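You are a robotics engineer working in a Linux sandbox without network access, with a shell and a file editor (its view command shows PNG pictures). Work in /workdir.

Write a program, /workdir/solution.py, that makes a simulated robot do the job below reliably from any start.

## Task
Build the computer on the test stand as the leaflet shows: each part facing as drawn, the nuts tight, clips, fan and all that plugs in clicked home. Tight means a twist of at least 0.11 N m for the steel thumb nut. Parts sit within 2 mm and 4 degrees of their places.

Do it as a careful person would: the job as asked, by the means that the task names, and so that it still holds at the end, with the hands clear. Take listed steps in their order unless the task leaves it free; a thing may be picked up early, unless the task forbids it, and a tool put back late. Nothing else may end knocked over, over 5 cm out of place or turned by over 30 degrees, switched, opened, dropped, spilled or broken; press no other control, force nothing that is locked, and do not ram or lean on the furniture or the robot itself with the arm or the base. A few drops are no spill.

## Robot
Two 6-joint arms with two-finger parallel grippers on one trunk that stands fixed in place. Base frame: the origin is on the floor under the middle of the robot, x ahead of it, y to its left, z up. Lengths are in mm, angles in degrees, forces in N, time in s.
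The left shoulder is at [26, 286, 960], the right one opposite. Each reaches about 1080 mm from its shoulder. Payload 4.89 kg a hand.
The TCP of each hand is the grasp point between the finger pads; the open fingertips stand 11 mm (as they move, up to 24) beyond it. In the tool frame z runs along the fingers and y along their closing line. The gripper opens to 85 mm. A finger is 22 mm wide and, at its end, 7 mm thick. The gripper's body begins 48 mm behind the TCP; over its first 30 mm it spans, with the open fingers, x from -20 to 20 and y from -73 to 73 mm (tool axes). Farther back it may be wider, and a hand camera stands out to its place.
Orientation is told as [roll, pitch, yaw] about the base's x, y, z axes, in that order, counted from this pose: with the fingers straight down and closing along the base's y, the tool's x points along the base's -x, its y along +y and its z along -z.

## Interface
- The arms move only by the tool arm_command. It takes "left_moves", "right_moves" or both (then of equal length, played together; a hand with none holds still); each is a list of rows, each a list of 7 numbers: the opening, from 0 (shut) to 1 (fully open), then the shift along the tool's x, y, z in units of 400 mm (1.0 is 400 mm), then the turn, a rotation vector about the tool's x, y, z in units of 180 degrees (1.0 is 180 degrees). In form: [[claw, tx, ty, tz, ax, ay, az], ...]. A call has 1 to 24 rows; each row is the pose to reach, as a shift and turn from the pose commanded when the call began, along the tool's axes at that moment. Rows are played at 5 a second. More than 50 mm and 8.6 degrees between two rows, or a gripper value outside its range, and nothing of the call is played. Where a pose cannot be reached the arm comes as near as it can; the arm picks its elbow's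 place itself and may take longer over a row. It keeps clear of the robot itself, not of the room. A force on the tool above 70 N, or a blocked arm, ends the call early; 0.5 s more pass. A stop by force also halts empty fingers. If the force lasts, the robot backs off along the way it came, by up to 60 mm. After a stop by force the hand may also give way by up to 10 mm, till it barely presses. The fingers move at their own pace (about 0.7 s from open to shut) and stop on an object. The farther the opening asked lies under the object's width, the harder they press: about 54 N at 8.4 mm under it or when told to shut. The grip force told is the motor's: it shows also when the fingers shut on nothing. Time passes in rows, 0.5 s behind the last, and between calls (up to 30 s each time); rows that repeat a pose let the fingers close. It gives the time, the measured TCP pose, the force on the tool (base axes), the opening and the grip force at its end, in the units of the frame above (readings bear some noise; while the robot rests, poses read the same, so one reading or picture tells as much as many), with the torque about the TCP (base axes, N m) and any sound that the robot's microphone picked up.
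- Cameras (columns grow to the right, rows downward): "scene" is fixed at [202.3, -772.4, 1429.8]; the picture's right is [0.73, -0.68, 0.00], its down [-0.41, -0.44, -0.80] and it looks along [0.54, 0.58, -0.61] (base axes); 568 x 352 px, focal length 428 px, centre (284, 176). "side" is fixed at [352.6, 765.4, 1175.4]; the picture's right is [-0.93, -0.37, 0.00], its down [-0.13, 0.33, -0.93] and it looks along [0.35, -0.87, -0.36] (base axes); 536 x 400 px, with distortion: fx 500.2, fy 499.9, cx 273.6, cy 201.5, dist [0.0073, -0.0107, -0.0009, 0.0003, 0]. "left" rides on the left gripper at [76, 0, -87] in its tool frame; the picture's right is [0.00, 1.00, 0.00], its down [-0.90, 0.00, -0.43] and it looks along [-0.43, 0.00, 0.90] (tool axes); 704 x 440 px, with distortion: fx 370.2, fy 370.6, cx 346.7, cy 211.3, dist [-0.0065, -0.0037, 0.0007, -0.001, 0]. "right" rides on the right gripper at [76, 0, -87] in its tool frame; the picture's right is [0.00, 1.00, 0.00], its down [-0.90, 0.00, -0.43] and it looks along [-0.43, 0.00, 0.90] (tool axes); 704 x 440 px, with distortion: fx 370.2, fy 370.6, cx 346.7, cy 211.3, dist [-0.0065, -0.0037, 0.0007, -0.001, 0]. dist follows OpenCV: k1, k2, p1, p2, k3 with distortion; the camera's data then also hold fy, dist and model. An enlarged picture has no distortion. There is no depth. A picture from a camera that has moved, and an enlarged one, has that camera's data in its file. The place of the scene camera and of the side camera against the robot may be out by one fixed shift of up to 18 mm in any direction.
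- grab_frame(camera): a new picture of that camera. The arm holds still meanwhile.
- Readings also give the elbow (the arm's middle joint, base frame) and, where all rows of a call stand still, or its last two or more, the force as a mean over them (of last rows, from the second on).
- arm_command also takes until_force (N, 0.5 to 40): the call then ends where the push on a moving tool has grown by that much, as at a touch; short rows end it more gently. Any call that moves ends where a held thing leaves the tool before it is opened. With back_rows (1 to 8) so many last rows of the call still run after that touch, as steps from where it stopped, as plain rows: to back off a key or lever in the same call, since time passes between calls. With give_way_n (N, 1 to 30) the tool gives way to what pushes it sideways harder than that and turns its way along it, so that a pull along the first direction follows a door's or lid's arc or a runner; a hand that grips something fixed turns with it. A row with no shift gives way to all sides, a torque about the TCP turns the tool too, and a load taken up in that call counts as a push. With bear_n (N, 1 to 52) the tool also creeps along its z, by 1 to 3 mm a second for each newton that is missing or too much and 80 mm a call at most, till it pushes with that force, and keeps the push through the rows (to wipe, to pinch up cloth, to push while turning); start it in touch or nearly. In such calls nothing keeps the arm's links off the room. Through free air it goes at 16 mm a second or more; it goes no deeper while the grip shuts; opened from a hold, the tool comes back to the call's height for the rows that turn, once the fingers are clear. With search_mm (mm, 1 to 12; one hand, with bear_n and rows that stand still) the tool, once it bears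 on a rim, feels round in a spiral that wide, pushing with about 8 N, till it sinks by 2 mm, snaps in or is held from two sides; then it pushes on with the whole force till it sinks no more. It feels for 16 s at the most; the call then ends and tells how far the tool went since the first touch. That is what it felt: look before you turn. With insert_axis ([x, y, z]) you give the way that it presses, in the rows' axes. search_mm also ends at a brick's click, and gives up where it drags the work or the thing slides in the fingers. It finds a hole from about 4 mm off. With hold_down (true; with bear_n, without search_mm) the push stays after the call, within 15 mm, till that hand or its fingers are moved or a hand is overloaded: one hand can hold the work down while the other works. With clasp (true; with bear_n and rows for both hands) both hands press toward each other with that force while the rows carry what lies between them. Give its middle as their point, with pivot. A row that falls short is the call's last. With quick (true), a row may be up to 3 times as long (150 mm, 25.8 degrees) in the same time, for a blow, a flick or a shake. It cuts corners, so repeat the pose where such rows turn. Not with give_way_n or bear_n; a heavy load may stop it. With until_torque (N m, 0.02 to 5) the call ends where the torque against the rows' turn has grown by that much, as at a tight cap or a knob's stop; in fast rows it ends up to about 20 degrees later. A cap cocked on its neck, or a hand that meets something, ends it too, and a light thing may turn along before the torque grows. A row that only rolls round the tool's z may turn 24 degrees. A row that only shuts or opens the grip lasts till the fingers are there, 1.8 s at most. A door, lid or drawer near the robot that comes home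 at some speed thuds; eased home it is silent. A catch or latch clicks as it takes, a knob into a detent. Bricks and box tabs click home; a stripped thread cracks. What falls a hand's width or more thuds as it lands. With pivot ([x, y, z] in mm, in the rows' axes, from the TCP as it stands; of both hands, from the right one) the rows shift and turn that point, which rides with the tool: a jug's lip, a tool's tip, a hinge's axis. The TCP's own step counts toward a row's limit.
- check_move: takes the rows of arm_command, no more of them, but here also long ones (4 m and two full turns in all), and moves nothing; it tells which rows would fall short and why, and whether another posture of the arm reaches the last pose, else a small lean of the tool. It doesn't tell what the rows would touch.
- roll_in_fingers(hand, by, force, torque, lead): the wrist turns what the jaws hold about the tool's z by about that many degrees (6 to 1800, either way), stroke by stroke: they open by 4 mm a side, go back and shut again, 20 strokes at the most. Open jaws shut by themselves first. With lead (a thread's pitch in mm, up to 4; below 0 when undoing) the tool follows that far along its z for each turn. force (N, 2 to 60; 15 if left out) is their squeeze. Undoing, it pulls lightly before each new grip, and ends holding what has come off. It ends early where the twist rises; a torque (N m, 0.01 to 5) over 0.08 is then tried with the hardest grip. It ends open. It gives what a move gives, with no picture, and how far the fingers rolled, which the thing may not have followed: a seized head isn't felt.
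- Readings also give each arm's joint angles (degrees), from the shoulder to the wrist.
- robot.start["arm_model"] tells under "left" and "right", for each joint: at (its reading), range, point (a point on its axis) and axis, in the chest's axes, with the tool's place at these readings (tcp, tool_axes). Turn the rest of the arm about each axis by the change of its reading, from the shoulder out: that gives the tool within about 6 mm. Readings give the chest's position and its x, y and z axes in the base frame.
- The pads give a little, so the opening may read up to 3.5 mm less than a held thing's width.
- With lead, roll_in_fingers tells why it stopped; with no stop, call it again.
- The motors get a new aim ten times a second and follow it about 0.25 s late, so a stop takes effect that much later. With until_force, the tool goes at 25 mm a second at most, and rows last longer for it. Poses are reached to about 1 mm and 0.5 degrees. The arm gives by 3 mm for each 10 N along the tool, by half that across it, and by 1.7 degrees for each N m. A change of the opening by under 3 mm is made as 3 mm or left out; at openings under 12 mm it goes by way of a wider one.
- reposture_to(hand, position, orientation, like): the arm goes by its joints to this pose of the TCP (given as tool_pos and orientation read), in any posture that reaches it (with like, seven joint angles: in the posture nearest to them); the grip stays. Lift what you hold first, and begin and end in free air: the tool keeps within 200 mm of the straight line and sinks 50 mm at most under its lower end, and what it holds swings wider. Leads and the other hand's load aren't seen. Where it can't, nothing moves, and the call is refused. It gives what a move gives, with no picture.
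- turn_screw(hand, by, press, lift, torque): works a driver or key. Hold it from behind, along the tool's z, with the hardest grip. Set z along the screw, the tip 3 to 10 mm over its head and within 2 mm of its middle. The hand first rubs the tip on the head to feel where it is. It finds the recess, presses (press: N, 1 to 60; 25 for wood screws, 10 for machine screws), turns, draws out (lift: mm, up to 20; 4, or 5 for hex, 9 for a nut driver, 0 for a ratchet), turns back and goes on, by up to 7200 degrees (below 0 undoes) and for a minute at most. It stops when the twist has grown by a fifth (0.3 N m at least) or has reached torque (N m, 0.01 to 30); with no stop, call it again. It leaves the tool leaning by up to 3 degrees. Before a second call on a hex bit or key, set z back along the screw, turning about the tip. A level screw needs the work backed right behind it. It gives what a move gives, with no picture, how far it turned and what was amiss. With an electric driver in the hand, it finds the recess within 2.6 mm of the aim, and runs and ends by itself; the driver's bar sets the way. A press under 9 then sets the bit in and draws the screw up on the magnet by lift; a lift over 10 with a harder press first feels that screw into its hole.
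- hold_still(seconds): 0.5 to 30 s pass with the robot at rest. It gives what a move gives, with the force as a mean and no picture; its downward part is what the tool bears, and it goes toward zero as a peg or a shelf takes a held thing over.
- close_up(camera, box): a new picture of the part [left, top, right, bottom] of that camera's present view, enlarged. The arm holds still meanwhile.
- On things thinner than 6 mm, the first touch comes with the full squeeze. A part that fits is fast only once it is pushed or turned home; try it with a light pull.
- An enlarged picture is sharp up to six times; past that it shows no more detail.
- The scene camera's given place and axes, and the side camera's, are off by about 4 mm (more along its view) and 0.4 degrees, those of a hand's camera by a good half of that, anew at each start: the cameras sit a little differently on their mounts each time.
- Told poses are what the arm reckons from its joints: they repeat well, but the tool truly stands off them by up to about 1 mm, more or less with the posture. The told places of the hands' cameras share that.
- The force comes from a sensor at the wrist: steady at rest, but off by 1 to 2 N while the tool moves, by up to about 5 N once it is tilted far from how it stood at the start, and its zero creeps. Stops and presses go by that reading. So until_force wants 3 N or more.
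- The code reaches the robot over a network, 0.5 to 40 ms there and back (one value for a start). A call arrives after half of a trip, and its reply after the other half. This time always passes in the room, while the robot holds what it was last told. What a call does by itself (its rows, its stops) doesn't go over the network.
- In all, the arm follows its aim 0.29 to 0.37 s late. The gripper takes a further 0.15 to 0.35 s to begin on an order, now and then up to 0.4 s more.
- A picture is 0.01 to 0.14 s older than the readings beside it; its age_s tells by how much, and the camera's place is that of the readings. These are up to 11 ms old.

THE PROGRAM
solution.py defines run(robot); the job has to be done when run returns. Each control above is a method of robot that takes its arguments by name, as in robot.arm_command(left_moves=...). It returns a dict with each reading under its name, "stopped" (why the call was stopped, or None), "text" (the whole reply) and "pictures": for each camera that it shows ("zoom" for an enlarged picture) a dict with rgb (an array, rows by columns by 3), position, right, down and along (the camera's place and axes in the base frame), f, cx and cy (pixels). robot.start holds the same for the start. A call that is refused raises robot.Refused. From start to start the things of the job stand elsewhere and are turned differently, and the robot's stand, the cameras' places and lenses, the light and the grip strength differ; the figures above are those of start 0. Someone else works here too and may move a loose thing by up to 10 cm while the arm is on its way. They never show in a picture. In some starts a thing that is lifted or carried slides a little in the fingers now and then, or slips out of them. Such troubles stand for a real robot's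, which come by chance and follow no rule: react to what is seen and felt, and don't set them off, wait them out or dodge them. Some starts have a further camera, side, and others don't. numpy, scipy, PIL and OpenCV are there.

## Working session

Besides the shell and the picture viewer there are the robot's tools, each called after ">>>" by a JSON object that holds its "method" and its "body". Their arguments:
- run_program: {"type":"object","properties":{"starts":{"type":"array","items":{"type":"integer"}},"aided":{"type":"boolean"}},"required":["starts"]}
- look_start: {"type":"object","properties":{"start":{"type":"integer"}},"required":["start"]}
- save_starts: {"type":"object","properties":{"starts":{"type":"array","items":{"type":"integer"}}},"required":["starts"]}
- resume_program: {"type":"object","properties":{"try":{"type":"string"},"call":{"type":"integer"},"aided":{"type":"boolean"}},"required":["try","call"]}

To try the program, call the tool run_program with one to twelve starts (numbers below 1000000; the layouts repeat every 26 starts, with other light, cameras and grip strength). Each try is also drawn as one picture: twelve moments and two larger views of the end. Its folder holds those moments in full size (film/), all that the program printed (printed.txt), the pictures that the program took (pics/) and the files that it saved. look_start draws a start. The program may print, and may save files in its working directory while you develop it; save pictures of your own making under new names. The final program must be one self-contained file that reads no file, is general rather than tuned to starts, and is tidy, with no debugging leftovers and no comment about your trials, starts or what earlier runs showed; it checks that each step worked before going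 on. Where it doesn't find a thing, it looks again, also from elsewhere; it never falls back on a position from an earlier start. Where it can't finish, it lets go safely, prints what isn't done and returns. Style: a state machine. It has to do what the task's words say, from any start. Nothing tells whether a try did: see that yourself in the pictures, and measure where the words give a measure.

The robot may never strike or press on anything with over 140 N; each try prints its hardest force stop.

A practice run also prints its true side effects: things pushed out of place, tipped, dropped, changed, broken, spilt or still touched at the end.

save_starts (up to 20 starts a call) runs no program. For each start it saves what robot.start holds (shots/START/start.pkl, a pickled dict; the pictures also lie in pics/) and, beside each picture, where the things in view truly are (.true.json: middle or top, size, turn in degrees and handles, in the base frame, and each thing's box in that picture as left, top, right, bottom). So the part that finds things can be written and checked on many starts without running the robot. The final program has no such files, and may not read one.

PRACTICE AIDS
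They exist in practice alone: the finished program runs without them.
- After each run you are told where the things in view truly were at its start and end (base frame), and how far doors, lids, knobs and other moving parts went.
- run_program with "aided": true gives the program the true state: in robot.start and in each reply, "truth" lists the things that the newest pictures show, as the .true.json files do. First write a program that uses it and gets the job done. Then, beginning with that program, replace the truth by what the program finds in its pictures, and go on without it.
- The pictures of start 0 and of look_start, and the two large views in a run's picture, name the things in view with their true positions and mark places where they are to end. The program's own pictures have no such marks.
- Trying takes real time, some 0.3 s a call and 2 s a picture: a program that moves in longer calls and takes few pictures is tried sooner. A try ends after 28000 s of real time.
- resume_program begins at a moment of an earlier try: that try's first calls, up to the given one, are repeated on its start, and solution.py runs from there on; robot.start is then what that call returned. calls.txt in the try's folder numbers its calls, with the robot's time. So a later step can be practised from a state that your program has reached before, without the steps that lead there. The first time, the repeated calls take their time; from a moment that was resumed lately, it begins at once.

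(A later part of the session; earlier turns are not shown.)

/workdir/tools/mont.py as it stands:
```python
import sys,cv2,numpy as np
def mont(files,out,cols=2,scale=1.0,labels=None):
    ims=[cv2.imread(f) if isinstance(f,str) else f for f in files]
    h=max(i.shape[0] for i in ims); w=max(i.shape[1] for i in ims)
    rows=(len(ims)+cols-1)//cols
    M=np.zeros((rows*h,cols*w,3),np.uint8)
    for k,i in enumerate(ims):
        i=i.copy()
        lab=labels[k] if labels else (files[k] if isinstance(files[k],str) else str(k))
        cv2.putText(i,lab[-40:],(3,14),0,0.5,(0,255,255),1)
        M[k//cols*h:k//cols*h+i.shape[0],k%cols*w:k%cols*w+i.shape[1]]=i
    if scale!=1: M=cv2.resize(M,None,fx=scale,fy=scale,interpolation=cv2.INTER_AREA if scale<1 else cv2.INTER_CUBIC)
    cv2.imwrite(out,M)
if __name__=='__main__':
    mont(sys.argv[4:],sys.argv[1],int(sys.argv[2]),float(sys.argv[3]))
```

>>> {"method": "run_program", "body": {"starts": [1]}}

```text
start 1: the program ran to its end; ended at 11 s after 7 calls; force stops 0; side effects: none; picture: runs/008_start1/film.png
truly, at the start (base frame, mm): mainboard middle [866.0, 203.0, 769.0], turned -90.0 degrees; processor middle [711.0, 21.0, 756.0], turned 15.0 degrees; finned cooler middle [680.0, -163.0, 758.0], turned -180.0 degrees; steel thumb nut middle [663.0, 156.0, 757.0], turned 120.0 degrees; steel thumb nut middle [657.0, 288.0, 745.0], turned -19.0 degrees; steel thumb nut middle [744.0, 115.0, 757.0], turned 90.0 degrees; steel thumb nut middle [880.0, -108.0, 751.0], turned -22.0 degrees; storage stick middle [648.0, -66.0, 745.0], turned -102.0 degrees; cooler clip middle [778.0, 56.0, 746.0], turned -116.0 degrees; cooler clip middle [837.0, -191.0, 752.0], turned -97.0 degrees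; cooler fan middle [672.0, -414.0, 747.0], turned -155.0 degrees; desktop memory module middle [890.0, -453.0, 764.0], turned -90.0 degrees; desktop memory module middle [890.0, -491.0, 764.0], turned -90.0 degrees; power module middle [706.0, -329.0, 745.0], turned 37.0 degrees; network card middle [934.0, -174.0, 750.0], turned -171.0 degrees; graphics card middle [725.0, -271.0, 757.0], turned -2.0 degrees
truly, at the end (base frame, mm): mainboard middle [866.0, 203.0, 769.0], turned -90.0 degrees; processor middle [711.0, 21.0, 756.0], turned 15.0 degrees; finned cooler middle [680.0, -163.0, 758.0], turned -180.0 degrees; steel thumb nut middle [663.0, 156.0, 757.0], turned 120.0 degrees; steel thumb nut middle [657.0, 288.0, 745.0], turned -19.0 degrees; steel thumb nut middle [744.0, 115.0, 757.0], turned 90.0 degrees; steel thumb nut middle [880.0, -108.0, 751.0], turned -22.0 degrees; storage stick middle [648.0, -66.0, 745.0], turned -102.0 degrees; cooler clip middle [778.0, 56.0, 746.0], turned -116.0 degrees; cooler clip middle [837.0, -191.0, 752.0], turned -97.0 degrees; cooler fan middle [672.0, -414.0, 747.0], turned -155.0 degrees; desktop memory module middle [890.0, -453.0, 764.0], turned -90.0 degrees; desktop memory module middle [890.0, -491.0, 764.0], turned -90.0 degrees; power module middle [706.0, -329.0, 745.0], turned 37.0 degrees; network card middle [934.0, -174.0, 750.0], turned -171.0 degrees; graphics card middle [725.0, -271.0, 757.0], turned -2.0 degrees
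right [499.9, -500.2, 1099.9] [0.1, -0.2, 0.0] None
left [799.9, 260.0, 1030.2] [0.1, 15.0, 0.0] None
['t: 3.5'] [1.9, 49.4, 0.0, 32.8, 67.2, 89.6, 1.8] ["left joints allow a turn about the tool's z of: [170.0, -170.0]"]
left [799.0, 120.0, 1028.9] [-0.2, 14.9, 0.0] None
['t: 6.0'] [11.5, 65.7, 0.0, 1.2, 52.3, 86.9, 11.0] ['left hand out of reach, approached as far as the arm can: row 4 (row 4: joint 3 at its end (1 is at the shoulder); short by 19.0 mm and 0.0 degrees)', "left joints allow a turn about the tool's z of: [180.0, -160.0]"]
left [797.0, 110.0, 1028.9] [-0.4, 14.5, -0.1] None
['t: 7.1'] [12.1, 64.1, 0.0, 4.7, 54.7, 86.6, 11.7] ['left hand out of reach, approached as far as the arm can: row 1 (row 1: joint 3 at its end (1 is at the shoulder); short by 23.0 mm and 0.0 degrees)', "left joints allow a turn about the tool's z of: [180.0, -160.0]"]
left [794.9, 99.6, 1027.9] [-0.4, 14.4, -0.1] None
['t: 9.0'] [12.8, 65.9, 0.0, 1.2, 53.1, 86.4, 12.4] ['left hand out of reach, approached as far as the arm can: row 1 (row 1: joint 3 at its end (1 is at the shoulder); short by 32.0 mm and 0.0 degrees)', "left joints allow a turn about the tool's z of: [180.0, -160.0]"]
left [794.5, 94.2, 1026.7] [-0.6, 14.1, -0.1] None
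['t: 10.0'] [13.2, 65.0, 0.0, 3.3, 54.7, 86.3, 12.7] ['left hand out of reach, approached as far as the arm can: row 1 (row 1: joint 3 at its end (1 is at the shoulder); short by 38.0 mm and 0.0 degrees)', "left joints allow a turn about the tool's z of: [180.0, -160.0]"]
left [792.9, 84.2, 1026.1] [-0.7, 13.8, -0.1] None
['t: 11.1'] [13.9, 66.0, 0.0, 1.2, 54.0, 86.1, 13.4] ['left hand out of reach, approached as far as the arm can: row 1 (row 1: joint 3 at its end (1 is at the shoulder); short by 34.0 mm and 0.0 degrees)', "left joints allow a turn about the tool's z of: [180.0, -160.0]"]
```

```bash
cd /workdir; mkdir -p src; cat > src/a_geom.py <<'E'
import itertools
import math

import cv2
import numpy as np
from scipy import ndimage
from scipy.spatial import ConvexHull
from scipy.spatial.transform import Rotation

# ----------------------------------------------------------------------------
# Geometry.  Poses are 4x4 matrices; lengths are in mm and angles in degrees.
# ----------------------------------------------------------------------------

EX, EY, EZ = np.eye(3)
FINGERS_DOWN = np.diag([-1.0, 1.0, -1.0])


def vec(*values):
    return np.array(values, float)


def unit(v):
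    v = np.asarray(v, float)
    return v / max(np.linalg.norm(v), 1e-12)


def cross(a, b):
    return np.array([a[1] * b[2] - a[2] * b[1], a[2] * b[0] - a[0] * b[2], a[0] * b[1] - a[1] * b[0]])


def rot_from_vector(v):
    """Rotation matrix of a rotation vector given in degrees."""
    return cv2.Rodrigues(np.radians(np.asarray(v, float)))[0]


def rot_vector(rotation):
    """Rotation vector, in degrees, of a rotation matrix."""
    return Rotation.from_matrix(rotation[:3, :3]).as_rotvec(degrees=True)


def rot(axis, angle):
    return rot_from_vector(unit(axis) * angle)


def pose(position=(0, 0, 0), rotation=None):
    t = np.eye(4)
    t[:3, 3] = position
    if rotation is not None:
        t[:3, :3] = rotation
    return t


def inverse(t):
    return pose(-t[:3, :3].T @ t[:3, 3], t[:3, :3].T)


def apply(t, points):
    return np.asarray(points, float) @ t[:3, :3].T + t[:3, 3]


def shifted(t, offset):
    """The pose moved by an offset given in the parent frame."""
    return pose(t[:3, 3] + offset, t[:3, :3])


def turned(t, axis, angle, point=None):
    """The pose turned about an axis of the parent frame through a point (its own origin by default)."""
    point = t[:3, 3] if point is None else np.asarray(point, float)
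    r = rot(axis, angle)
    return pose(point + r @ (t[:3, 3] - point), r @ t[:3, :3])


def frame_zy(z, y):
    """Rotation with the given z axis and a y axis as near to the given one as can be."""
    z = unit(z)
    x = unit(cross(y, z))
    return np.column_stack([x, cross(z, x), z])


def angle_between(a, b):
    return math.degrees(math.acos(max(-1.0, min(1.0, float(unit(a) @ unit(b))))))


def rot_between(a, b):
    """The smallest rotation that takes direction a to direction b."""
    axis = cross(a, b)
    if np.linalg.norm(axis) < 1e-9:
        axis = cross(a, EX if abs(unit(a)[0]) < 0.9 else EY)
    return rot(axis, angle_between(a, b))


def distance(a, b):
    """Shift and turn between two poses."""
    cosine = (np.sum(a[:3, :3] * b[:3, :3]) - 1) / 2
    return float(np.linalg.norm(a[:3, 3] - b[:3, 3])), math.degrees(math.acos(max(-1.0, min(1.0, cosine))))


def blend(a, b, share):
    turn = rot_vector(a[:3, :3].T @ b[:3, :3])
    return pose(a[:3, 3] + share * (b[:3, 3] - a[:3, 3]), a[:3, :3] @ rot_from_vector(turn * share))


def line_of_poses(a, b, step, turn_step):
    """Poses from a (left out) to b in even steps."""
    shift, turn = distance(a, b)
    count = max(1, math.ceil(max(shift / step, turn / turn_step) - 1e-9))
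    return [blend(a, b, k / count) for k in range(1, count + 1)]


def wrap(angle):
    return (angle + 180.0) % 360.0 - 180.0


def heading(v):
    return math.degrees(math.atan2(v[1], v[0]))


def direction(angle):
    return vec(math.cos(math.radians(angle)), math.sin(math.radians(angle)), 0)
E
cat > src/b_kin.py <<'E'


# ----------------------------------------------------------------------------
# Arm kinematics: base turn, three parallel joints and a wrist.
# ----------------------------------------------------------------------------

class Kinematics:
    """Closed-form kinematics of one arm, in the posture family that the arm starts in."""

    def __init__(self, model, chest):
        moving = [0, 1, 3, 4, 5, 6]
        points = apply(chest, np.array(model["point"])[moving])
        axes = np.array(model["axis"])[moving] @ chest[:3, :3].T
        tcp = apply(chest, model["tcp"])
        self.limits = np.array(model["range"])[moving]
        self.base = points[0]
        self.mirror = 1.0 if axes[0][2] > 0 else -1.0
        across = unit(axes[1])

        def in_plane(a, b):
            return float(np.linalg.norm((b - a) - across * ((b - a) @ across)))

        self.upper = in_plane(points[1], points[2])
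        self.fore = in_plane(points[2], points[3])
        self.offset = abs(float((points[4] - points[0]) @ across))
        self.wrist = abs(float((points[5] - points[4]) @ axes[4]))
        self.hand = abs(float((tcp - points[4]) @ axes[5]))

    def chain(self, q):
        """Tool pose, and the joint centres from the shoulder to the wrist."""
        m = self.mirror
        a1, a2, a3, a4, a5, a6 = np.radians(q)
        out = vec(math.cos(a1), m * math.sin(a1), 0)
        inward = vec(-math.sin(a1), m * math.cos(a1), 0)
        elbow = self.base + self.upper * (out * math.sin(a2) + EZ * math.cos(a2))
        first = elbow + self.fore * (out * math.sin(a2 + a3) + EZ * math.cos(a2 + a3))
        pitch = a2 + a3 - a4
        link = out * math.cos(pitch) - EZ * math.sin(pitch)
        down = -out * math.sin(pitch) - EZ * math.cos(pitch)
        second = first + inward * self.offset
        third = second + link * self.wrist
        z = down * math.sin(a5) + inward * math.cos(a5)
        side = inward * math.sin(a5) - down * math.cos(a5)
        x = -link * math.cos(a6) + side * math.sin(a6)
        tool = pose(third + z * self.hand, np.column_stack([x, cross(z, x), z]))
        return tool, (self.base, elbow, first, second, third, inward)

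    def forward(self, q):
        return self.chain(q)[0]

    def solve(self, tool):
        """Joint angles for a tool pose, or None out of reach.  Limits are judged by margin()."""
        m = self.mirror
        x, z = tool[:3, 0], tool[:3, 2]
        third = tool[:3, 3] - z * self.hand - self.base
        radius = math.hypot(third[0], third[1])
        if radius < self.offset + 1:
            return None
        a1 = math.atan2(m * third[1], third[0]) - math.asin(self.offset / radius)
        out = vec(math.cos(a1), m * math.sin(a1), 0)
        inward = vec(-math.sin(a1), m * math.cos(a1), 0)
        a5 = math.acos(max(-1.0, min(1.0, z @ inward)))
        pitch = math.atan2(-(z @ out), -z[2])
        link = out * math.cos(pitch) - EZ * math.sin(pitch)
        down = -out * math.sin(pitch) - EZ * math.cos(pitch)
        side = inward * math.sin(a5) - down * math.cos(a5)
        a6 = math.atan2(x @ side, -(x @ link))
        first = third - link * self.wrist
        reach, height = first @ out, first[2]
        cosine = (reach ** 2 + height ** 2 - self.upper ** 2 - self.fore ** 2) / (2 * self.upper * self.fore)
        if abs(cosine) > 1:
            return None
        a3 = math.acos(cosine)
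        a2 = math.atan2(reach, height) - math.atan2(self.fore * math.sin(a3), self.upper + self.fore * cosine)
        return np.degrees([a1, a2, a3, a2 + a3 - pitch, a5, a6])

    def margin(self, q):
        """Degrees to the nearest joint limit or singular posture."""
        if q is None:
            return -180.0
        to_limit = min(np.min(q - self.limits[:, 0]), np.min(self.limits[:, 1] - q))
        return float(min(to_limit, q[2] - 8.0, q[4] - 12.0))
E
cat > tools/t_kin.py <<'E'
import pickle
exec(open('src/a_geom.py').read()+open('src/b_kin.py').read())
for s in (0,1,9):
    st=pickle.load(open(f'shots/{s}/start.pkl','rb'))
    chest=pose(st['chest position'],np.array(st['chest axes']).T)
    for h in('left','right'):
        k=Kinematics(st['arm_model'][h],chest)
        q=np.array(st[h+'_joint angles'])[[0,1,3,4,5,6]]
        T=k.forward(q)
        print(h,k.upper,k.fore,k.offset,k.wrist,k.hand,T[:3,3].round(1),st[h+'_tool_pos'],Rotation.from_matrix(T[:3,:3]@FINGERS_DOWN).as_euler('xyz',degrees=True).round(1),k.solve(T).round(1),q)
for h,q in(('right',[15.1,19.9,85,128.9,96.3,13.6]),('left',[11.5,65.7,1.2,52.3,86.9,11.0])):
    T=Kinematics(st['arm_model'][h],chest).forward(q);print(T[:3,3].round(1),Rotation.from_matrix(T[:3,:3]@FINGERS_DOWN).as_euler('xyz',degrees=True).round(1))
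E
python3 tools/t_kin.py
```

```text
left 425.033855192988 392.0229712648993 133.99311307567095 99.98010000000001 242.09591999999992 [ 580.5  149.2 1006.4] [581.0, 149.3, 1006.6] [ 0.   0.1 -0.1] [ 14.3  13.6  94.9 108.4  90.   14.2] [ 14.3  13.6  94.9 108.4  90.   14.2]
right 424.99750737766925 391.91939059656187 133.97059911331726 99.96579999999999 242.0968799999999 [ 522.3 -333.8 1075.3] [522.3, -333.8, 1075.4] [0. 0. 0.] [ -6.   -4.8 104.5  99.7  90.   -6. ] [ -6.   -4.8 104.5  99.7  90.   -6. ]
left 425.0436529389965 391.98330477611273 133.9859818264573 99.95741598838403 241.9651399944224 [ 582.8  157.1 1065.2] [583.5, 157.7, 1064.9] [-0.1  0.  -0. ] [ 13.4  11.4  88.8 100.2  89.9  13.4] [ 13.4  11.4  88.8 100.2  89.9  13.4]
right 425.01178674481486 392.02828791054606 133.98744892199556 100.0020760147296 242.0924400147904 [ 647.8 -448.2 1065.8] [647.9, -447.1, 1066.2] [ 0.   0.  -0.1] [-15.9  11.8  88.2 100.   90.  -15.8] [-15.9  11.8  88.2 100.   90.  -15.8]
left 425.042441959912 392.0191572424115 134.02721704752932 99.98805999999996 242.13307999999992 [ 537.9  583.7 1049.6] [537.5, 584.0, 1049.0] [ 0.1 -0.1 -0.1] [-34.3   0.8 103.  103.9  90.  -34.4] [-34.3   0.8 103.  103.9  90.  -34.4]
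right 424.9962681319333 392.0128933842492 134.03835669444143 100.01924999999999 242.0238299999998 [ 559.1   30.9 1029.8] [559.3, 31.4, 1029.8] [-0.1  0.1 -0.1] [ 30.6  24.3  76.8 101.   90.   30.7] [ 30.6  24.3  76.8 101.   90.   30.7]
[ 720.1 -130.6 1079.8] [ -0.1 -24.8   0.2]
[ 798.7  119.6 1029.6] [-0.2 14.9 -0.1]
```

```bash
cd /workdir; cat src/a_geom.py src/b_kin.py > solution.py; cat >> solution.py <<'E'
import time
def rd(r,h): return pose(r[h+'_tool_pos'],Rotation.from_euler('xyz',r[h+'_orientation'],degrees=True).as_matrix()@FINGERS_DOWN)
def run(robot):
    h='right'
    aim=[rd(robot.start,h)]
    def go(T,quick=False,op=1,hold=0,**kw):
        ps=line_of_poses(aim[0],T,140 if quick else 45,24 if quick else 8)+[T]*hold
        rows=[]
        for p in ps:
            d=inverse(aim[0])@p
            rows.append([op]+list(d[:3,3]/400)+list(rot_vector(d)/180))
        t0=time.time()
        if quick: kw['quick']=True
        r=robot.arm_command(right_moves=rows,**kw); aim[0]=T
        show(r,'n%d w%.2f'%(len(rows),time.time()-t0)); return r
    def show(r,s):
        m=rd(r,h); print(s,r['t'],(m[:3,3]-aim[0][:3,3]).round(1),rot_vector(m[:3,:3]@aim[0][:3,:3].T).round(1),r['right_ft_force'],r['right_opening'],r['right_grip_force'],r['stopped'])
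    T=pose([750,-300,900],FINGERS_DOWN)
    go(T); show(robot.hold_still(seconds=0.5),'hold');show(robot.hold_still(seconds=2),'hold')
    T=pose([850,-150,850],rot(EZ,60)@rot(EY,-20)@FINGERS_DOWN)
    go(T,True); show(robot.hold_still(seconds=0.5),'hold');show(robot.hold_still(seconds=2),'hold')
    go(shifted(T,[0.3,0,0]));go(shifted(T,[0.3,0.5,0]));go(shifted(T,[0.3,0.5,-1]));go(shifted(T,[0.3,0.5,-10]));go(shifted(T,[0.3,0.5,10]),hold=2)
    T=pose([700,-350,850],rot(EZ,-90)@FINGERS_DOWN)
    go(T,True,hold=2)
    for op in (40,38,30,20,12,8,5,2,0,5,20):
        go(T,op=op/85)
    r=go(shifted(T,[-40,0,-130]),op=0,until_force=4); print(r['text'])
    show(robot.hold_still(seconds=1),'hold')
    r=robot.arm_command(right_moves=[[0,0,0,-10/400,0,0,0]]*2);show(r,'up10')
    r=robot.arm_command(right_moves=[[0,0,0,0,0,0,0]]*10,bear_n=20);show(r,'bear');print(r['text'].split('chest axes')[1], [k for k in r])
    r=robot.arm_command(right_moves=[[0,0,0,-10/400,0,0,0]]*2);show(r,'up10')
E
```

```text
(no output)
```

>>> {"method": "run_program", "body": {"starts": [21]}}

```text
start 21: the program ran to its end; ended at 42 s after 28 calls; force stops 0; side effects: none; picture: runs/009_start21/film.png
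truly, at the start (base frame, mm): mainboard middle [921.0, 285.0, 768.0], turned -13.0 degrees; processor middle [693.0, 9.0, 756.0], turned 11.0 degrees; finned cooler middle [683.0, -96.0, 758.0], turned -117.0 degrees; steel thumb nut middle [781.0, -97.0, 751.0], turned 82.0 degrees; steel thumb nut middle [670.0, 313.0, 745.0], turned 81.0 degrees; steel thumb nut middle [761.0, 45.0, 745.0], turned -147.0 degrees; steel thumb nut middle [714.0, 281.0, 745.0], turned -162.0 degrees; storage stick middle [697.0, -431.0, 745.0], turned -112.0 degrees; cooler clip middle [631.0, 96.0, 746.0], turned 8.0 degrees; cooler clip middle [625.0, 29.0, 746.0], turned 140.0 degrees; cooler fan middle [683.0, -279.0, 747.0], turned 127.0 degrees; desktop memory module middle [890.0, -453.0, 764.0], turned -90.0 degrees; desktop memory module middle [890.0, -491.0, 764.0], turned -90.0 degrees; power module middle [768.0, -253.0, 748.0], turned -90.0 degrees; network card middle [893.0, -212.0, 750.0], turned -16.0 degrees; graphics card middle [882.0, -103.0, 754.0], turned 99.0 degrees
truly, at the end (base frame, mm): mainboard middle [921.0, 285.0, 768.0], turned -13.0 degrees; processor middle [693.0, 9.0, 756.0], turned 11.0 degrees; finned cooler middle [683.0, -96.0, 758.0], turned -117.0 degrees; steel thumb nut middle [781.0, -97.0, 751.0], turned 82.0 degrees; steel thumb nut middle [670.0, 313.0, 745.0], turned 81.0 degrees; steel thumb nut middle [761.0, 45.0, 745.0], turned -147.0 degrees; steel thumb nut middle [714.0, 281.0, 745.0], turned -162.0 degrees; storage stick middle [697.0, -431.0, 745.0], turned -112.0 degrees; cooler clip middle [631.0, 96.0, 746.0], turned 8.0 degrees; cooler clip middle [625.0, 29.0, 746.0], turned 140.0 degrees; cooler fan middle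 [683.0, -279.0, 747.0], turned 127.0 degrees; desktop memory module middle [890.0, -453.0, 764.0], turned -90.0 degrees; desktop memory module middle [890.0, -491.0, 764.0], turned -90.0 degrees; power module middle [768.0, -253.0, 748.0], turned -90.0 degrees; network card middle [893.0, -212.0, 750.0], turned -16.0 degrees; graphics card middle [882.0, -103.0, 754.0], turned 99.0 degrees
-0.1] [0.2, 0.5, -0.4] 19.9 0.0 None
n1 w0.51 24.0 [0.3 0.1 0.3] [-0.2 -0.1 -0.1] [0.3, 0.9, -0.3] 12.0 0.1 None
n1 w0.42 25.1 [0.3 0.1 0.3] [-0.2 -0.1 -0.1] [0.5, 0.5, 0.0] 8.4 0.1 None
n1 w0.58 26.6 [0.3 0.1 0.3] [-0.2 -0.1 -0.1] [0.1, 0.3, -0.1] 5.5 0.0 None
n1 w0.59 28.1 [0.3 0.1 0.3] [-0.2 -0.1 -0.1] [0.0, 0.4, -0.2] 8.8 1.8 None
n1 w0.49 29.0 [0.3 0.1 0.3] [-0.2 -0.1 -0.1] [0.4, 0.9, 0.0] 0.0 44.8 None
n1 w0.52 30.3 [0.3 0.1 0.3] [-0.2 -0.1 -0.1] [0.6, 0.4, 0.2] 6.0 0.1 None
n1 w0.48 31.6 [0.3 0.1 0.3] [-0.2 -0.1 -0.1] [0.1, 0.8, -0.2] 19.9 0.1 None
n4 w2.14 36.2 [12.8 -0.1 43.7] [-0.1 -0.1 -0.1] [0.1, 0.5, 1.4] 0.0 45.1 stopped in row 3 (right hand): the force on the tool changed by as much as was asked; the commanded pose now lies on the row's line, as far along as the tool got
t: 36.2
left_tool_pos: [680.0, 330.0, 1075.5]
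left_orientation: [0.0, 0.0, 0.0]
left_ft_force: [0.0, 0.3, -0.4]
left_torque: [-0.03, 0.0, 0.0]
left_opening: 85.2
left_grip_force: 0.1
left_joint angles: [-4.1, 16.8, 0.0, 80.4, 97.2, 90.0, -4.1]
left_elbow: [183.1, 422.2, 1367.0]
right_tool_pos: [672.8, -350.1, 763.7]
right_orientation: [0.1, -0.1, -90.1]
right_ft_force: [0.1, 0.5, 1.4]
right_torque: [-0.05, 0.0, 0.03]
right_opening: 0.0
right_grip_force: 45.1
right_joint angles: [-6.0, 35.8, 0.0, 104.0, 139.9, 90.1, 84.1]
right_elbow: [308.0, -439.0, 1304.9]
right joints allow a turn about the tool's z of: [90.0, -260.0]
chest position: [-0.0, 0.0, 960.0]
chest axes: [[1.0, 0.0, 0.0], [0.0, 1.0, 0.0], [0.0, 0.0, 1.0]]
stopped in row 3 (right hand): the force on the tool changed by as much as was asked; the commanded pose now lies on the row's line, as far along as the tool got
hold 37.7 [12.8 -0.1 43.8] [-0.2 -0.1 -0.1] [0.0, 0.4, 0.3] 0.0 45.2 None
up10 38.8 [13.1  0.  53.4] [-0.2 -0.1 -0.1] [-0.1, 0.0, -0.2] 0.0 45.1 None
bear 41.4 [13.   0.  43.5] [-0.1 -0.2 -0.1] [-5.2, 0.1, 19.5] 0.0 44.8 None
: [[1.0, 0.0, 0.0006], [0.0, 1.0, -0.0002], [-0.0006, 0.0002, 1.0]] ['stopped', 'text', 't', 'left_tool_pos', 'left_orientation', 'left_ft_force', 'left_mean force', 'left_torque', 'left_opening', 'left_grip_force', 'left_joint angles', 'left_elbow', 'right_tool_pos', 'right_orientation', 'right_ft_force', 'right_mean force', 'right_torque', 'right_opening', 'right_grip_force', 'right_joint angles', 'right_elbow', "right joints allow a turn about the tool's z of", 'chest position', 'chest axes', 'pictures']
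up10 42.5 [12.8  0.1 45.5] [-0.2 -0.1 -0.1] [0.1, 0.0, -0.4] 0.0 45.1 None
```

```bash
cd /workdir; grep -v "^left\|^chest" runs/009_start21/printed.txt | head -22
```

```text
n6 w0.77 1.9 [0.2 0.6 0. ] [0.  0.1 0. ] [-0.1, 0.3, 0.1] 85.2 0.0 None
hold 2.9 [0.1 0.6 0.2] [0. 0. 0.] [-0.2, 0.1, -0.4] 85.2 0.1 None
hold 5.4 [0.1 0.6 0.2] [0. 0. 0.] [-0.2, -0.1, -0.6] 85.2 0.0 None
n3 w0.64 6.8 [ 0.   0.2 -0.6] [ 0.1 -0.1 -0.2] [-1.4, -0.1, 0.9] 85.2 0.1 None
hold 7.8 [-0.2 -0.1  0. ] [ 0.   0.1 -0.2] [-1.1, 0.5, 1.0] 85.2 0.0 None
hold 10.4 [-0.2 -0.1  0. ] [ 0.   0.1 -0.2] [-1.2, 0.2, 0.9] 85.2 0.0 None
n1 w0.34 11.2 [-0.4 -0.1  0.1] [ 0.   0.1 -0.2] [-1.3, 0.0, 0.7] 85.2 0.1 None
n1 w0.42 12.1 [-0.4 -0.6  0.1] [ 0.   0.1 -0.2] [-1.6, -0.1, 0.8] 85.2 0.0 None
n1 w0.34 13.0 [-0.3 -0.4  0.2] [ 0.   0.1 -0.2] [-1.3, 0.8, 1.5] 85.2 0.1 None
n1 w0.35 13.8 [ 0.  -0.6  0. ] [ 0.  -0.  -0.2] [-1.2, 0.0, 1.5] 85.2 0.1 None
n3 w0.49 15.1 [-0.2 -0.4  0. ] [ 0.  -0.  -0.2] [-0.8, 0.3, 0.5] 85.2 0.0 None
n9 w0.94 17.6 [ 0.2 -0.1  0.4] [-0.2 -0.1 -0.1] [0.1, 1.0, -0.3] 85.2 0.0 None
n1 w0.63 19.1 [0.3 0.1 0.3] [-0.2 -0.1 -0.1] [0.2, 0.5, -0.7] 40.0 0.0 None
n1 w0.57 20.6 [0.3 0.1 0.3] [-0.2 -0.1 -0.1] [0.4, 0.6, 0.0] 37.2 0.1 None
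n1 w0.48 21.9 [0.3 0.1 0.3] [-0.2 -0.1 -0.1] [0.1, 0.8, -0.1] 30.0 0.2 None
n1 w0.42 22.9 [0.3 0.1 0.3] [-0.2 -0.1 -0.1] [0.2, 0.5, -0.4] 19.9 0.0 None
n1 w0.51 24.0 [0.3 0.1 0.3] [-0.2 -0.1 -0.1] [0.3, 0.9, -0.3] 12.0 0.1 None
n1 w0.42 25.1 [0.3 0.1 0.3] [-0.2 -0.1 -0.1] [0.5, 0.5, 0.0] 8.4 0.1 None
n1 w0.58 26.6 [0.3 0.1 0.3] [-0.2 -0.1 -0.1] [0.1, 0.3, -0.1] 5.5 0.0 None
n1 w0.59 28.1 [0.3 0.1 0.3] [-0.2 -0.1 -0.1] [0.0, 0.4, -0.2] 8.8 1.8 None
n1 w0.49 29.0 [0.3 0.1 0.3] [-0.2 -0.1 -0.1] [0.4, 0.9, 0.0] 0.0 44.8 None
n1 w0.52 30.3 [0.3 0.1 0.3] [-0.2 -0.1 -0.1] [0.6, 0.4, 0.2] 6.0 0.1 None
```

```bash
cd /workdir
cat > tools/gather.py <<'E'
import time,pickle
def rd(r,h): return pose(r[h+'_tool_pos'],Rotation.from_euler('xyz',r[h+'_orientation'],degrees=True).as_matrix()@FINGERS_DOWN)
def campose(p): return pose(p['position'],np.column_stack([p['right'],p['down'],p['along']]))
class G:
    def __init__(s,robot):
        s.r=robot; st=robot.start; s.st=st
        chest=pose(st['chest position'],np.array(st['chest axes']).T)
        s.k={h:Kinematics(st['arm_model'][h],chest) for h in('left','right')}
        s.aim={h:rd(st,h) for h in s.k}; s.op={h:85 for h in s.k}
        s.mount=pose([75.6,0,-86.4],np.column_stack([[0,1,0],[-0.9032,0,-0.4292],[-0.4292,0,0.9032]]))
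        s.log=[]
    def play(s,h,ps,op=None,**kw):
        if op is not None: s.op[h]=op
        for i in range(0,len(ps),24):
            rows=[]
            for p in ps[i:i+24]:
                d=inverse(s.aim[h])@p
                rows.append([s.op[h]/85]+list(d[:3,3]/400)+list(rot_vector(d)/180))
            s.st=s.r.arm_command(**{h+'_moves':rows},**kw); s.aim[h]=p
            if s.st['stopped']:
                s.aim[h]=rd(s.st,h); 
                if 'until_force' not in kw: print('STOP',s.st['stopped'])
                break
        return s.st
    def line(s,h,T,op=None,step=45,hold=0,**kw): return s.play(h,line_of_poses(s.aim[h],T,step,8)+[T]*hold,op,**kw)
    def joint(s,h,T,op=None,up=0):
        k=s.k[h]; qs=[k.solve(s.aim[h])]
        if up:
            for X in (s.aim[h],T):
                q=k.solve(shifted(X,[0,0,max(0,up-X[2,3])]))
                if q is not None: qs.append(q)
        qs.append(k.solve(T)); ps=[]
        for a,b in zip(qs,qs[1:]):
            for n in range(1,100):
                P=[k.forward(a+(b-a)*i/n) for i in range(n+1)]
                if all(d[0]<120 and d[1]<22 for d in map(distance,P,P[1:])): break
            ps+=P[1:]
        return s.play(h,ps+[T,T],op,quick=True)
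    def view(s,h,P,tilt,az,dist,zmin=815):
        along=-(EZ*math.cos(math.radians(tilt))+direction(az)*math.sin(math.radians(tilt)))
        best=None; q0=s.k[h].solve(s.aim[h])
        for roll in range(0,360,15):
            R=frame_zy(along,direction(roll)+1e-3*EZ)@rot(EX,-12)
            T=pose(np.array(P)-along*dist,R)@inverse(s.mount)
            q=s.k[h].solve(T)
            if s.k[h].margin(q)<4: continue
            pts=apply(T,[[0,y,z] for y,z in((50,11),(-50,11),(75,-45),(-75,-45))]+[[x,0,z] for x in(-60,60) for z in(-150,-290)]+[[95,0,-90]])
            if pts[:,2].min()<zmin or pts[:,0].max()>1020 or pts[:,0].min()<380: continue
            c=np.abs(q-q0).max()*0.2+abs(q[4]-90)+0.3*abs(q[5])
            if best is None or c<best[0]: best=(c,T)
        return best and best[1]
    def zoom(s,h,P,half,tag,cam=None):
        C=s.aim[h]@s.mount; d=apply(inverse(C),P); u,v=346.7+370.2*d[0]/d[2],211.3+370.2*d[1]/d[2]
        w=max(370*half/d[2],36.7); box=[u-w*1.6,v-w,u+w*1.6,v+w]
        box=[int(max(0,box[0])),int(max(0,box[1])),int(min(704,box[2])),int(min(440,box[3]))]
        r=s.r.close_up(camera=h,box=box)
        s.log.append(dict(tag=tag,hand=h,pic=r['pictures']['zoom'],tool={a:rd(s.st,a) for a in s.k},opening={a:s.st[a+'_opening'] for a in s.k}))
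    def full(s,h,tag):
        r=s.r.grab_frame(camera=h)
        s.log.append(dict(tag=tag,hand=h,pic=r['pictures'][h],tool={a:rd(s.st,a) for a in s.k},opening={a:s.st[a+'_opening'] for a in s.k}))
    def shoot(s,h,P,half,tag,views,dist=230,zmin=815):
        for t,a in views:
            T=s.view(h,P,t,a,dist,zmin)
            if T is None: continue
            s.joint(h,T,up=900); s.zoom(h,P,half,f'{tag}_{t}_{a}')
    def park(s,h):
        s.joint(h,pose([520,500 if h=='left' else -560,1050],FINGERS_DOWN),up=950)
    def save(s): pickle.dump(s.log,open('log.pkl','wb'))
E
cat src/a_geom.py src/b_kin.py tools/gather.py > solution.py; cat >> solution.py <<'E'
def run(robot):
    g=G(robot); T={}
    for t in robot.start['truth']: T.setdefault(t['name'],[]).append(t['centre'])
    V=[(0,0),(45,180),(45,90),(45,270),(50,135),(50,225),(40,0)]
    mb=T['mainboard'][0]
    if mb[0]==885 and T['processor'][0][0]==690:   # start 2: mainboard
        g.park('right')
        g.shoot('left',[885,155,758],105,'mb',[(0,0),(40,180),(35,90),(35,270),(45,135),(45,225)],dist=300)
        for x in (825,885,945):
            for y in (80,155,230):
                g.shoot('left',[x,y,758],38,f'mb{x}_{y}',[(0,0),(45,180),(45,90),(45,270),(50,135),(50,225)],dist=220,zmin=830)
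        g.shoot('left',[700,185,752],70,'block',[(0,0),(45,180),(45,270)])
    elif mb[0]==836:  # start 0
        g.park('left')
        g.shoot('right',[865,-125,750],110,'stand',[(0,0),(40,180),(35,90),(35,270),(45,135),(45,225)],dist=300)
        for x,y in((785,-22),(785,-228),(948,-22),(948,-228)): g.shoot('right',[x,y,755],22,f'stud{x}_{y}',[(0,0),(55,180),(55,270),(55,225)],dist=200)
        g.shoot('right',[860,-390,750],120,'rack',[(0,0),(40,180),(35,90),(35,270)],dist=300)
        g.shoot('right',[890,-470,764],50,'dimm',V)
        g.shoot('right',[808,-350,762],18,'cell',V,dist=200)
        for n,half in(('processor',30),('finned cooler',45),('storage stick',35),('cooler fan',35),('cooler clip',20)):
            g.shoot('right',T[n][0],half,n.split()[-1],V,dist=210)
        g.shoot('right',T['steel thumb nut'][1],15,'nut',V[:3],dist=190)
        g.shoot('right',[695,-45,745],35,'diag',V,dist=210)
        g.shoot('right',T['power module'][0],30,'power',V,dist=210)
    g.save()
E
```

```text
(no output)
```

>>> {"method": "run_program", "body": {"starts": [0,2], "aided": true}}

```text
start 0: the program ran to its end; ended at 221 s after 179 calls; force stops 0; side effects: none; picture: runs/010_start0/film.png
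truly, at the start (base frame, mm): mainboard middle [836.0, 263.0, 766.0], turned 94.0 degrees; processor middle [699.0, 20.0, 756.0], turned 1.0 degrees; finned cooler middle [685.0, -168.0, 758.0], turned 89.0 degrees; steel thumb nut middle [649.0, 299.0, 745.0], turned 78.0 degrees; steel thumb nut middle [627.0, -105.0, 745.0], turned 45.0 degrees; steel thumb nut middle [637.0, 115.0, 745.0], turned 32.0 degrees; steel thumb nut middle [632.0, -62.0, 745.0], turned 166.0 degrees; storage stick middle [693.0, -298.0, 745.0], turned -86.0 degrees; cooler clip middle [807.0, -142.0, 752.0], turned 101.0 degrees; cooler clip middle [638.0, 160.0, 746.0], turned 169.0 degrees; cooler fan middle [676.0, -454.0, 747.0], turned 30.0 degrees; desktop memory module middle [890.0, -453.0, 764.0], turned -90.0 degrees; desktop memory module middle [890.0, -491.0, 764.0], turned -90.0 degrees; power module middle [924.0, -538.0, 745.0], turned -109.0 degrees; network card middle [1029.0, -461.0, 744.0], turned -151.0 degrees; graphics card middle [719.0, -553.0, 748.0], turned -20.0 degrees
truly, at the end (base frame, mm): mainboard middle [836.0, 263.0, 766.0], turned 94.0 degrees; processor middle [699.0, 20.0, 756.0], turned 1.0 degrees; finned cooler middle [685.0, -168.0, 758.0], turned 89.0 degrees; steel thumb nut middle [649.0, 299.0, 745.0], turned 78.0 degrees; steel thumb nut middle [627.0, -105.0, 745.0], turned 45.0 degrees; steel thumb nut middle [637.0, 115.0, 745.0], turned 32.0 degrees; steel thumb nut middle [632.0, -62.0, 745.0], turned 166.0 degrees; storage stick middle [693.0, -298.0, 745.0], turned -86.0 degrees; cooler clip middle [807.0, -142.0, 752.0], turned 101.0 degrees; cooler clip middle [638.0, 160.0, 746.0], turned 169.0 degrees; cooler fan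 middle [676.0, -454.0, 747.0], turned 30.0 degrees; desktop memory module middle [890.0, -453.0, 764.0], turned -90.0 degrees; desktop memory module middle [890.0, -491.0, 764.0], turned -90.0 degrees; power module middle [924.0, -538.0, 745.0], turned -109.0 degrees; network card middle [1029.0, -461.0, 744.0], turned -151.0 degrees; graphics card middle [719.0, -553.0, 748.0], turned -20.0 degrees

start 2: the program ran to its end; ended at 148 s after 121 calls; force stops 0; side effects: none; picture: runs/010_start2/film.png
truly, at the start (base frame, mm): mainboard middle [885.0, 155.0, 769.0], turned -90.0 degrees; processor middle [690.0, 4.0, 756.0], turned -3.0 degrees; finned cooler middle [663.0, -100.0, 758.0], turned -90.0 degrees; steel thumb nut middle [887.0, -117.0, 751.0], turned 159.0 degrees; steel thumb nut middle [767.0, 187.0, 745.0], turned -64.0 degrees; steel thumb nut middle [684.0, 327.0, 745.0], turned -120.0 degrees; steel thumb nut middle [627.0, 28.0, 745.0], turned 48.0 degrees; storage stick middle [701.0, -306.0, 745.0], turned -92.0 degrees; cooler clip middle [750.0, 29.0, 746.0], turned 65.0 degrees; cooler clip middle [768.0, 233.0, 746.0], turned -136.0 degrees; cooler fan middle [675.0, -208.0, 747.0], turned 158.0 degrees; desktop memory module middle [890.0, -453.0, 764.0], turned -90.0 degrees; desktop memory module middle [890.0, -491.0, 764.0], turned -90.0 degrees; power module middle [662.0, -407.0, 745.0], turned 160.0 degrees; network card middle [670.0, -545.0, 744.0], turned 176.0 degrees; graphics card middle [816.0, -142.0, 754.0], turned 93.0 degrees
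truly, at the end (base frame, mm): mainboard middle [885.0, 155.0, 769.0], turned -90.0 degrees; processor middle [690.0, 4.0, 756.0], turned -3.0 degrees; finned cooler middle [663.0, -100.0, 758.0], turned -90.0 degrees; steel thumb nut middle [887.0, -117.0, 751.0], turned 159.0 degrees; steel thumb nut middle [767.0, 187.0, 745.0], turned -64.0 degrees; steel thumb nut middle [684.0, 327.0, 745.0], turned -120.0 degrees; steel thumb nut middle [627.0, 28.0, 745.0], turned 48.0 degrees; storage stick middle [701.0, -306.0, 745.0], turned -92.0 degrees; cooler clip middle [750.0, 29.0, 746.0], turned 65.0 degrees; cooler clip middle [768.0, 233.0, 746.0], turned -136.0 degrees; cooler fan middle [675.0, -208.0, 747.0], turned 158.0 degrees; desktop memory module middle [890.0, -453.0, 764.0], turned -90.0 degrees; desktop memory module middle [890.0, -491.0, 764.0], turned -90.0 degrees; power module middle [662.0, -407.0, 745.0], turned 160.0 degrees; network card middle [670.0, -545.0, 744.0], turned 176.0 degrees; graphics card middle [816.0, -142.0, 754.0], turned 93.0 degrees
```

```bash
cd /workdir; ls runs/010_start0 ; cat > tools/show.py <<'E'
import sys,pickle,cv2,re
sys.path.insert(0,'/workdir/tools')
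from mont import mont
L=pickle.load(open(f'/workdir/runs/{sys.argv[1]}/log.pkl','rb'))
if len(sys.argv)==2: print(' '.join(f"{i}:{l['tag']}" for i,l in enumerate(L))); sys.exit()
S=[(i,l) for i,l in enumerate(L) if re.search(sys.argv[2],f"{i}:{l['tag']}")]
import numpy as np
g=lambda im:(255*(im/255.)**0.7).astype(np.uint8)
mont([g(l['pic']['rgb'][:,:,::-1].copy()) for i,l in S],'/workdir/v/a.png',int(sys.argv[3]),float(sys.argv[4]),[f"{i}:{l['tag']}" for i,l in S])
E
python3 tools/show.py 010_start0; python3 tools/show.py 010_start2;  python3 tools/show.py 010_start2 'mb_' 2 1.2
```

```text
calls.txt
film
film.png
log.pkl
pics
printed.txt
solution.py
0:stand_0_0 1:stand_40_180 2:stand_35_90 3:stand_35_270 4:stand_45_135 5:stand_45_225 6:stud785_-22_0_0 7:stud785_-22_55_180 8:stud785_-22_55_270 9:stud785_-22_55_225 10:stud785_-228_0_0 11:stud785_-228_55_180 12:stud785_-228_55_270 13:stud785_-228_55_225 14:stud948_-22_0_0 15:stud948_-22_55_180 16:stud948_-22_55_270 17:stud948_-22_55_225 18:stud948_-228_0_0 19:stud948_-228_55_180 20:stud948_-228_55_270 21:stud948_-228_55_225 22:rack_0_0 23:rack_40_180 24:rack_35_90 25:rack_35_270 26:dimm_0_0 27:dimm_45_180 28:dimm_45_90 29:dimm_45_270 30:dimm_50_135 31:dimm_50_225 32:cell_0_0 33:cell_45_180 34:cell_45_90 35:cell_45_270 36:cell_50_135 37:cell_50_225 38:cell_40_0 39:processor_0_0 40:processor_45_180 41:processor_45_90 42:processor_45_270 43:processor_50_135 44:processor_50_225 45:processor_40_0 46:cooler_0_0 47:cooler_45_180 48:cooler_45_90 49:cooler_45_270 50:cooler_50_135 51:cooler_50_225 52:cooler_40_0 53:stick_0_0 54:stick_45_180 55:stick_45_90 56:stick_45_270 57:stick_50_135 58:stick_50_225 59:stick_40_0 60:fan_0_0 61:fan_45_180 62:fan_45_90 63:fan_45_270 64:fan_50_135 65:fan_50_225 66:fan_40_0 67:clip_0_0 68:clip_45_180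 69:clip_45_90 70:clip_45_270 71:clip_50_135 72:clip_50_225 73:nut_0_0 74:nut_45_180 75:nut_45_90 76:diag_0_0 77:diag_45_180 78:diag_45_90 79:diag_45_270 80:diag_50_135 81:diag_50_225 82:diag_40_0 83:power_0_0 84:power_45_180 85:power_45_90 86:power_45_270 87:power_50_135 88:power_50_225
0:mb_0_0 1:mb_40_180 2:mb_35_90 3:mb_35_270 4:mb_45_135 5:mb_45_225 6:mb825_80_0_0 7:mb825_80_45_180 8:mb825_80_45_90 9:mb825_80_45_270 10:mb825_80_50_135 11:mb825_80_50_225 12:mb825_155_0_0 13:mb825_155_45_180 14:mb825_155_45_90 15:mb825_155_45_270 16:mb825_155_50_135 17:mb825_155_50_225 18:mb825_230_0_0 19:mb825_230_45_180 20:mb825_230_45_90 21:mb825_230_45_270 22:mb825_230_50_135 23:mb825_230_50_225 24:mb885_80_0_0 25:mb885_80_45_180 26:mb885_80_45_90 27:mb885_80_50_135 28:mb885_80_50_225 29:mb885_155_0_0 30:mb885_155_45_180 31:mb885_155_45_90 32:mb885_155_45_270 33:mb885_155_50_135 34:mb885_155_50_225 35:mb885_230_0_0 36:mb885_230_45_180 37:mb885_230_45_90 38:mb885_230_45_270 39:mb885_230_50_135 40:mb885_230_50_225 41:mb945_80_0_0 42:mb945_80_45_180 43:mb945_80_45_90 44:mb945_80_50_135 45:mb945_80_50_225 46:mb945_155_0_0 47:mb945_155_45_180 48:mb945_155_45_90 49:mb945_155_50_135 50:mb945_155_50_225 51:mb945_230_0_0 52:mb945_230_45_180 53:mb945_230_45_90 54:mb945_230_45_270 55:mb945_230_50_135 56:mb945_230_50_225 57:block_0_0 58:block_45_180 59:block_45_270
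```

View /workdir/v/a.png

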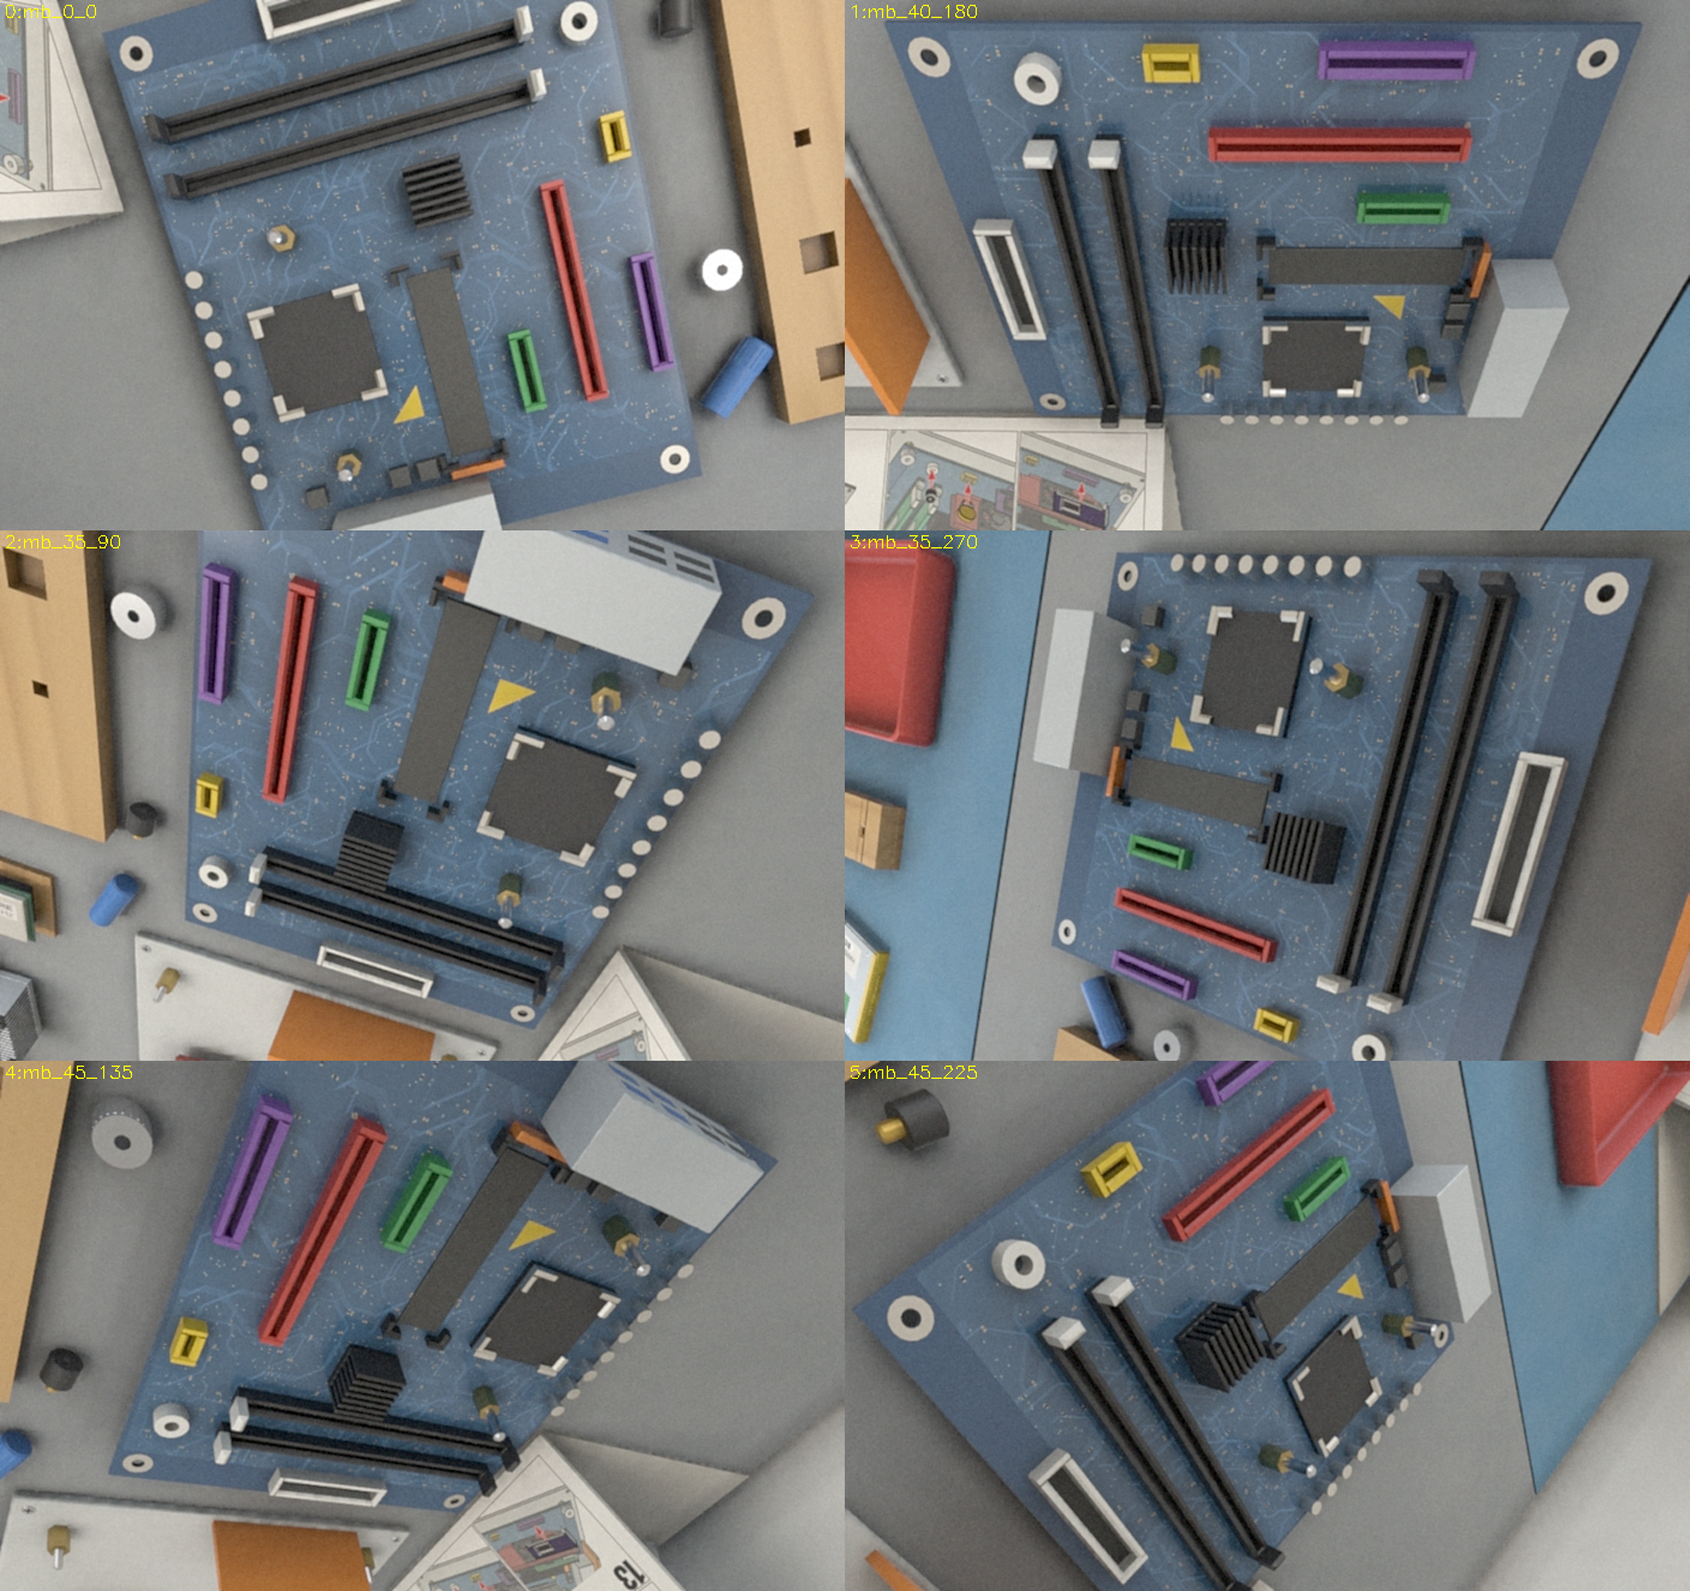

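```bash
cd /workdir; python3 tools/show.py 010_start0 '^(39|43|46|50|48|53|57|60|64|67|68|69):' 3 0.85; cp v/a.png v/b.png;  python3 tools/show.py 010_start0 '^(7|22|23|26|30|33|36|74|76|80|83|87):' 3 0.85
```

```text
(no output)
```

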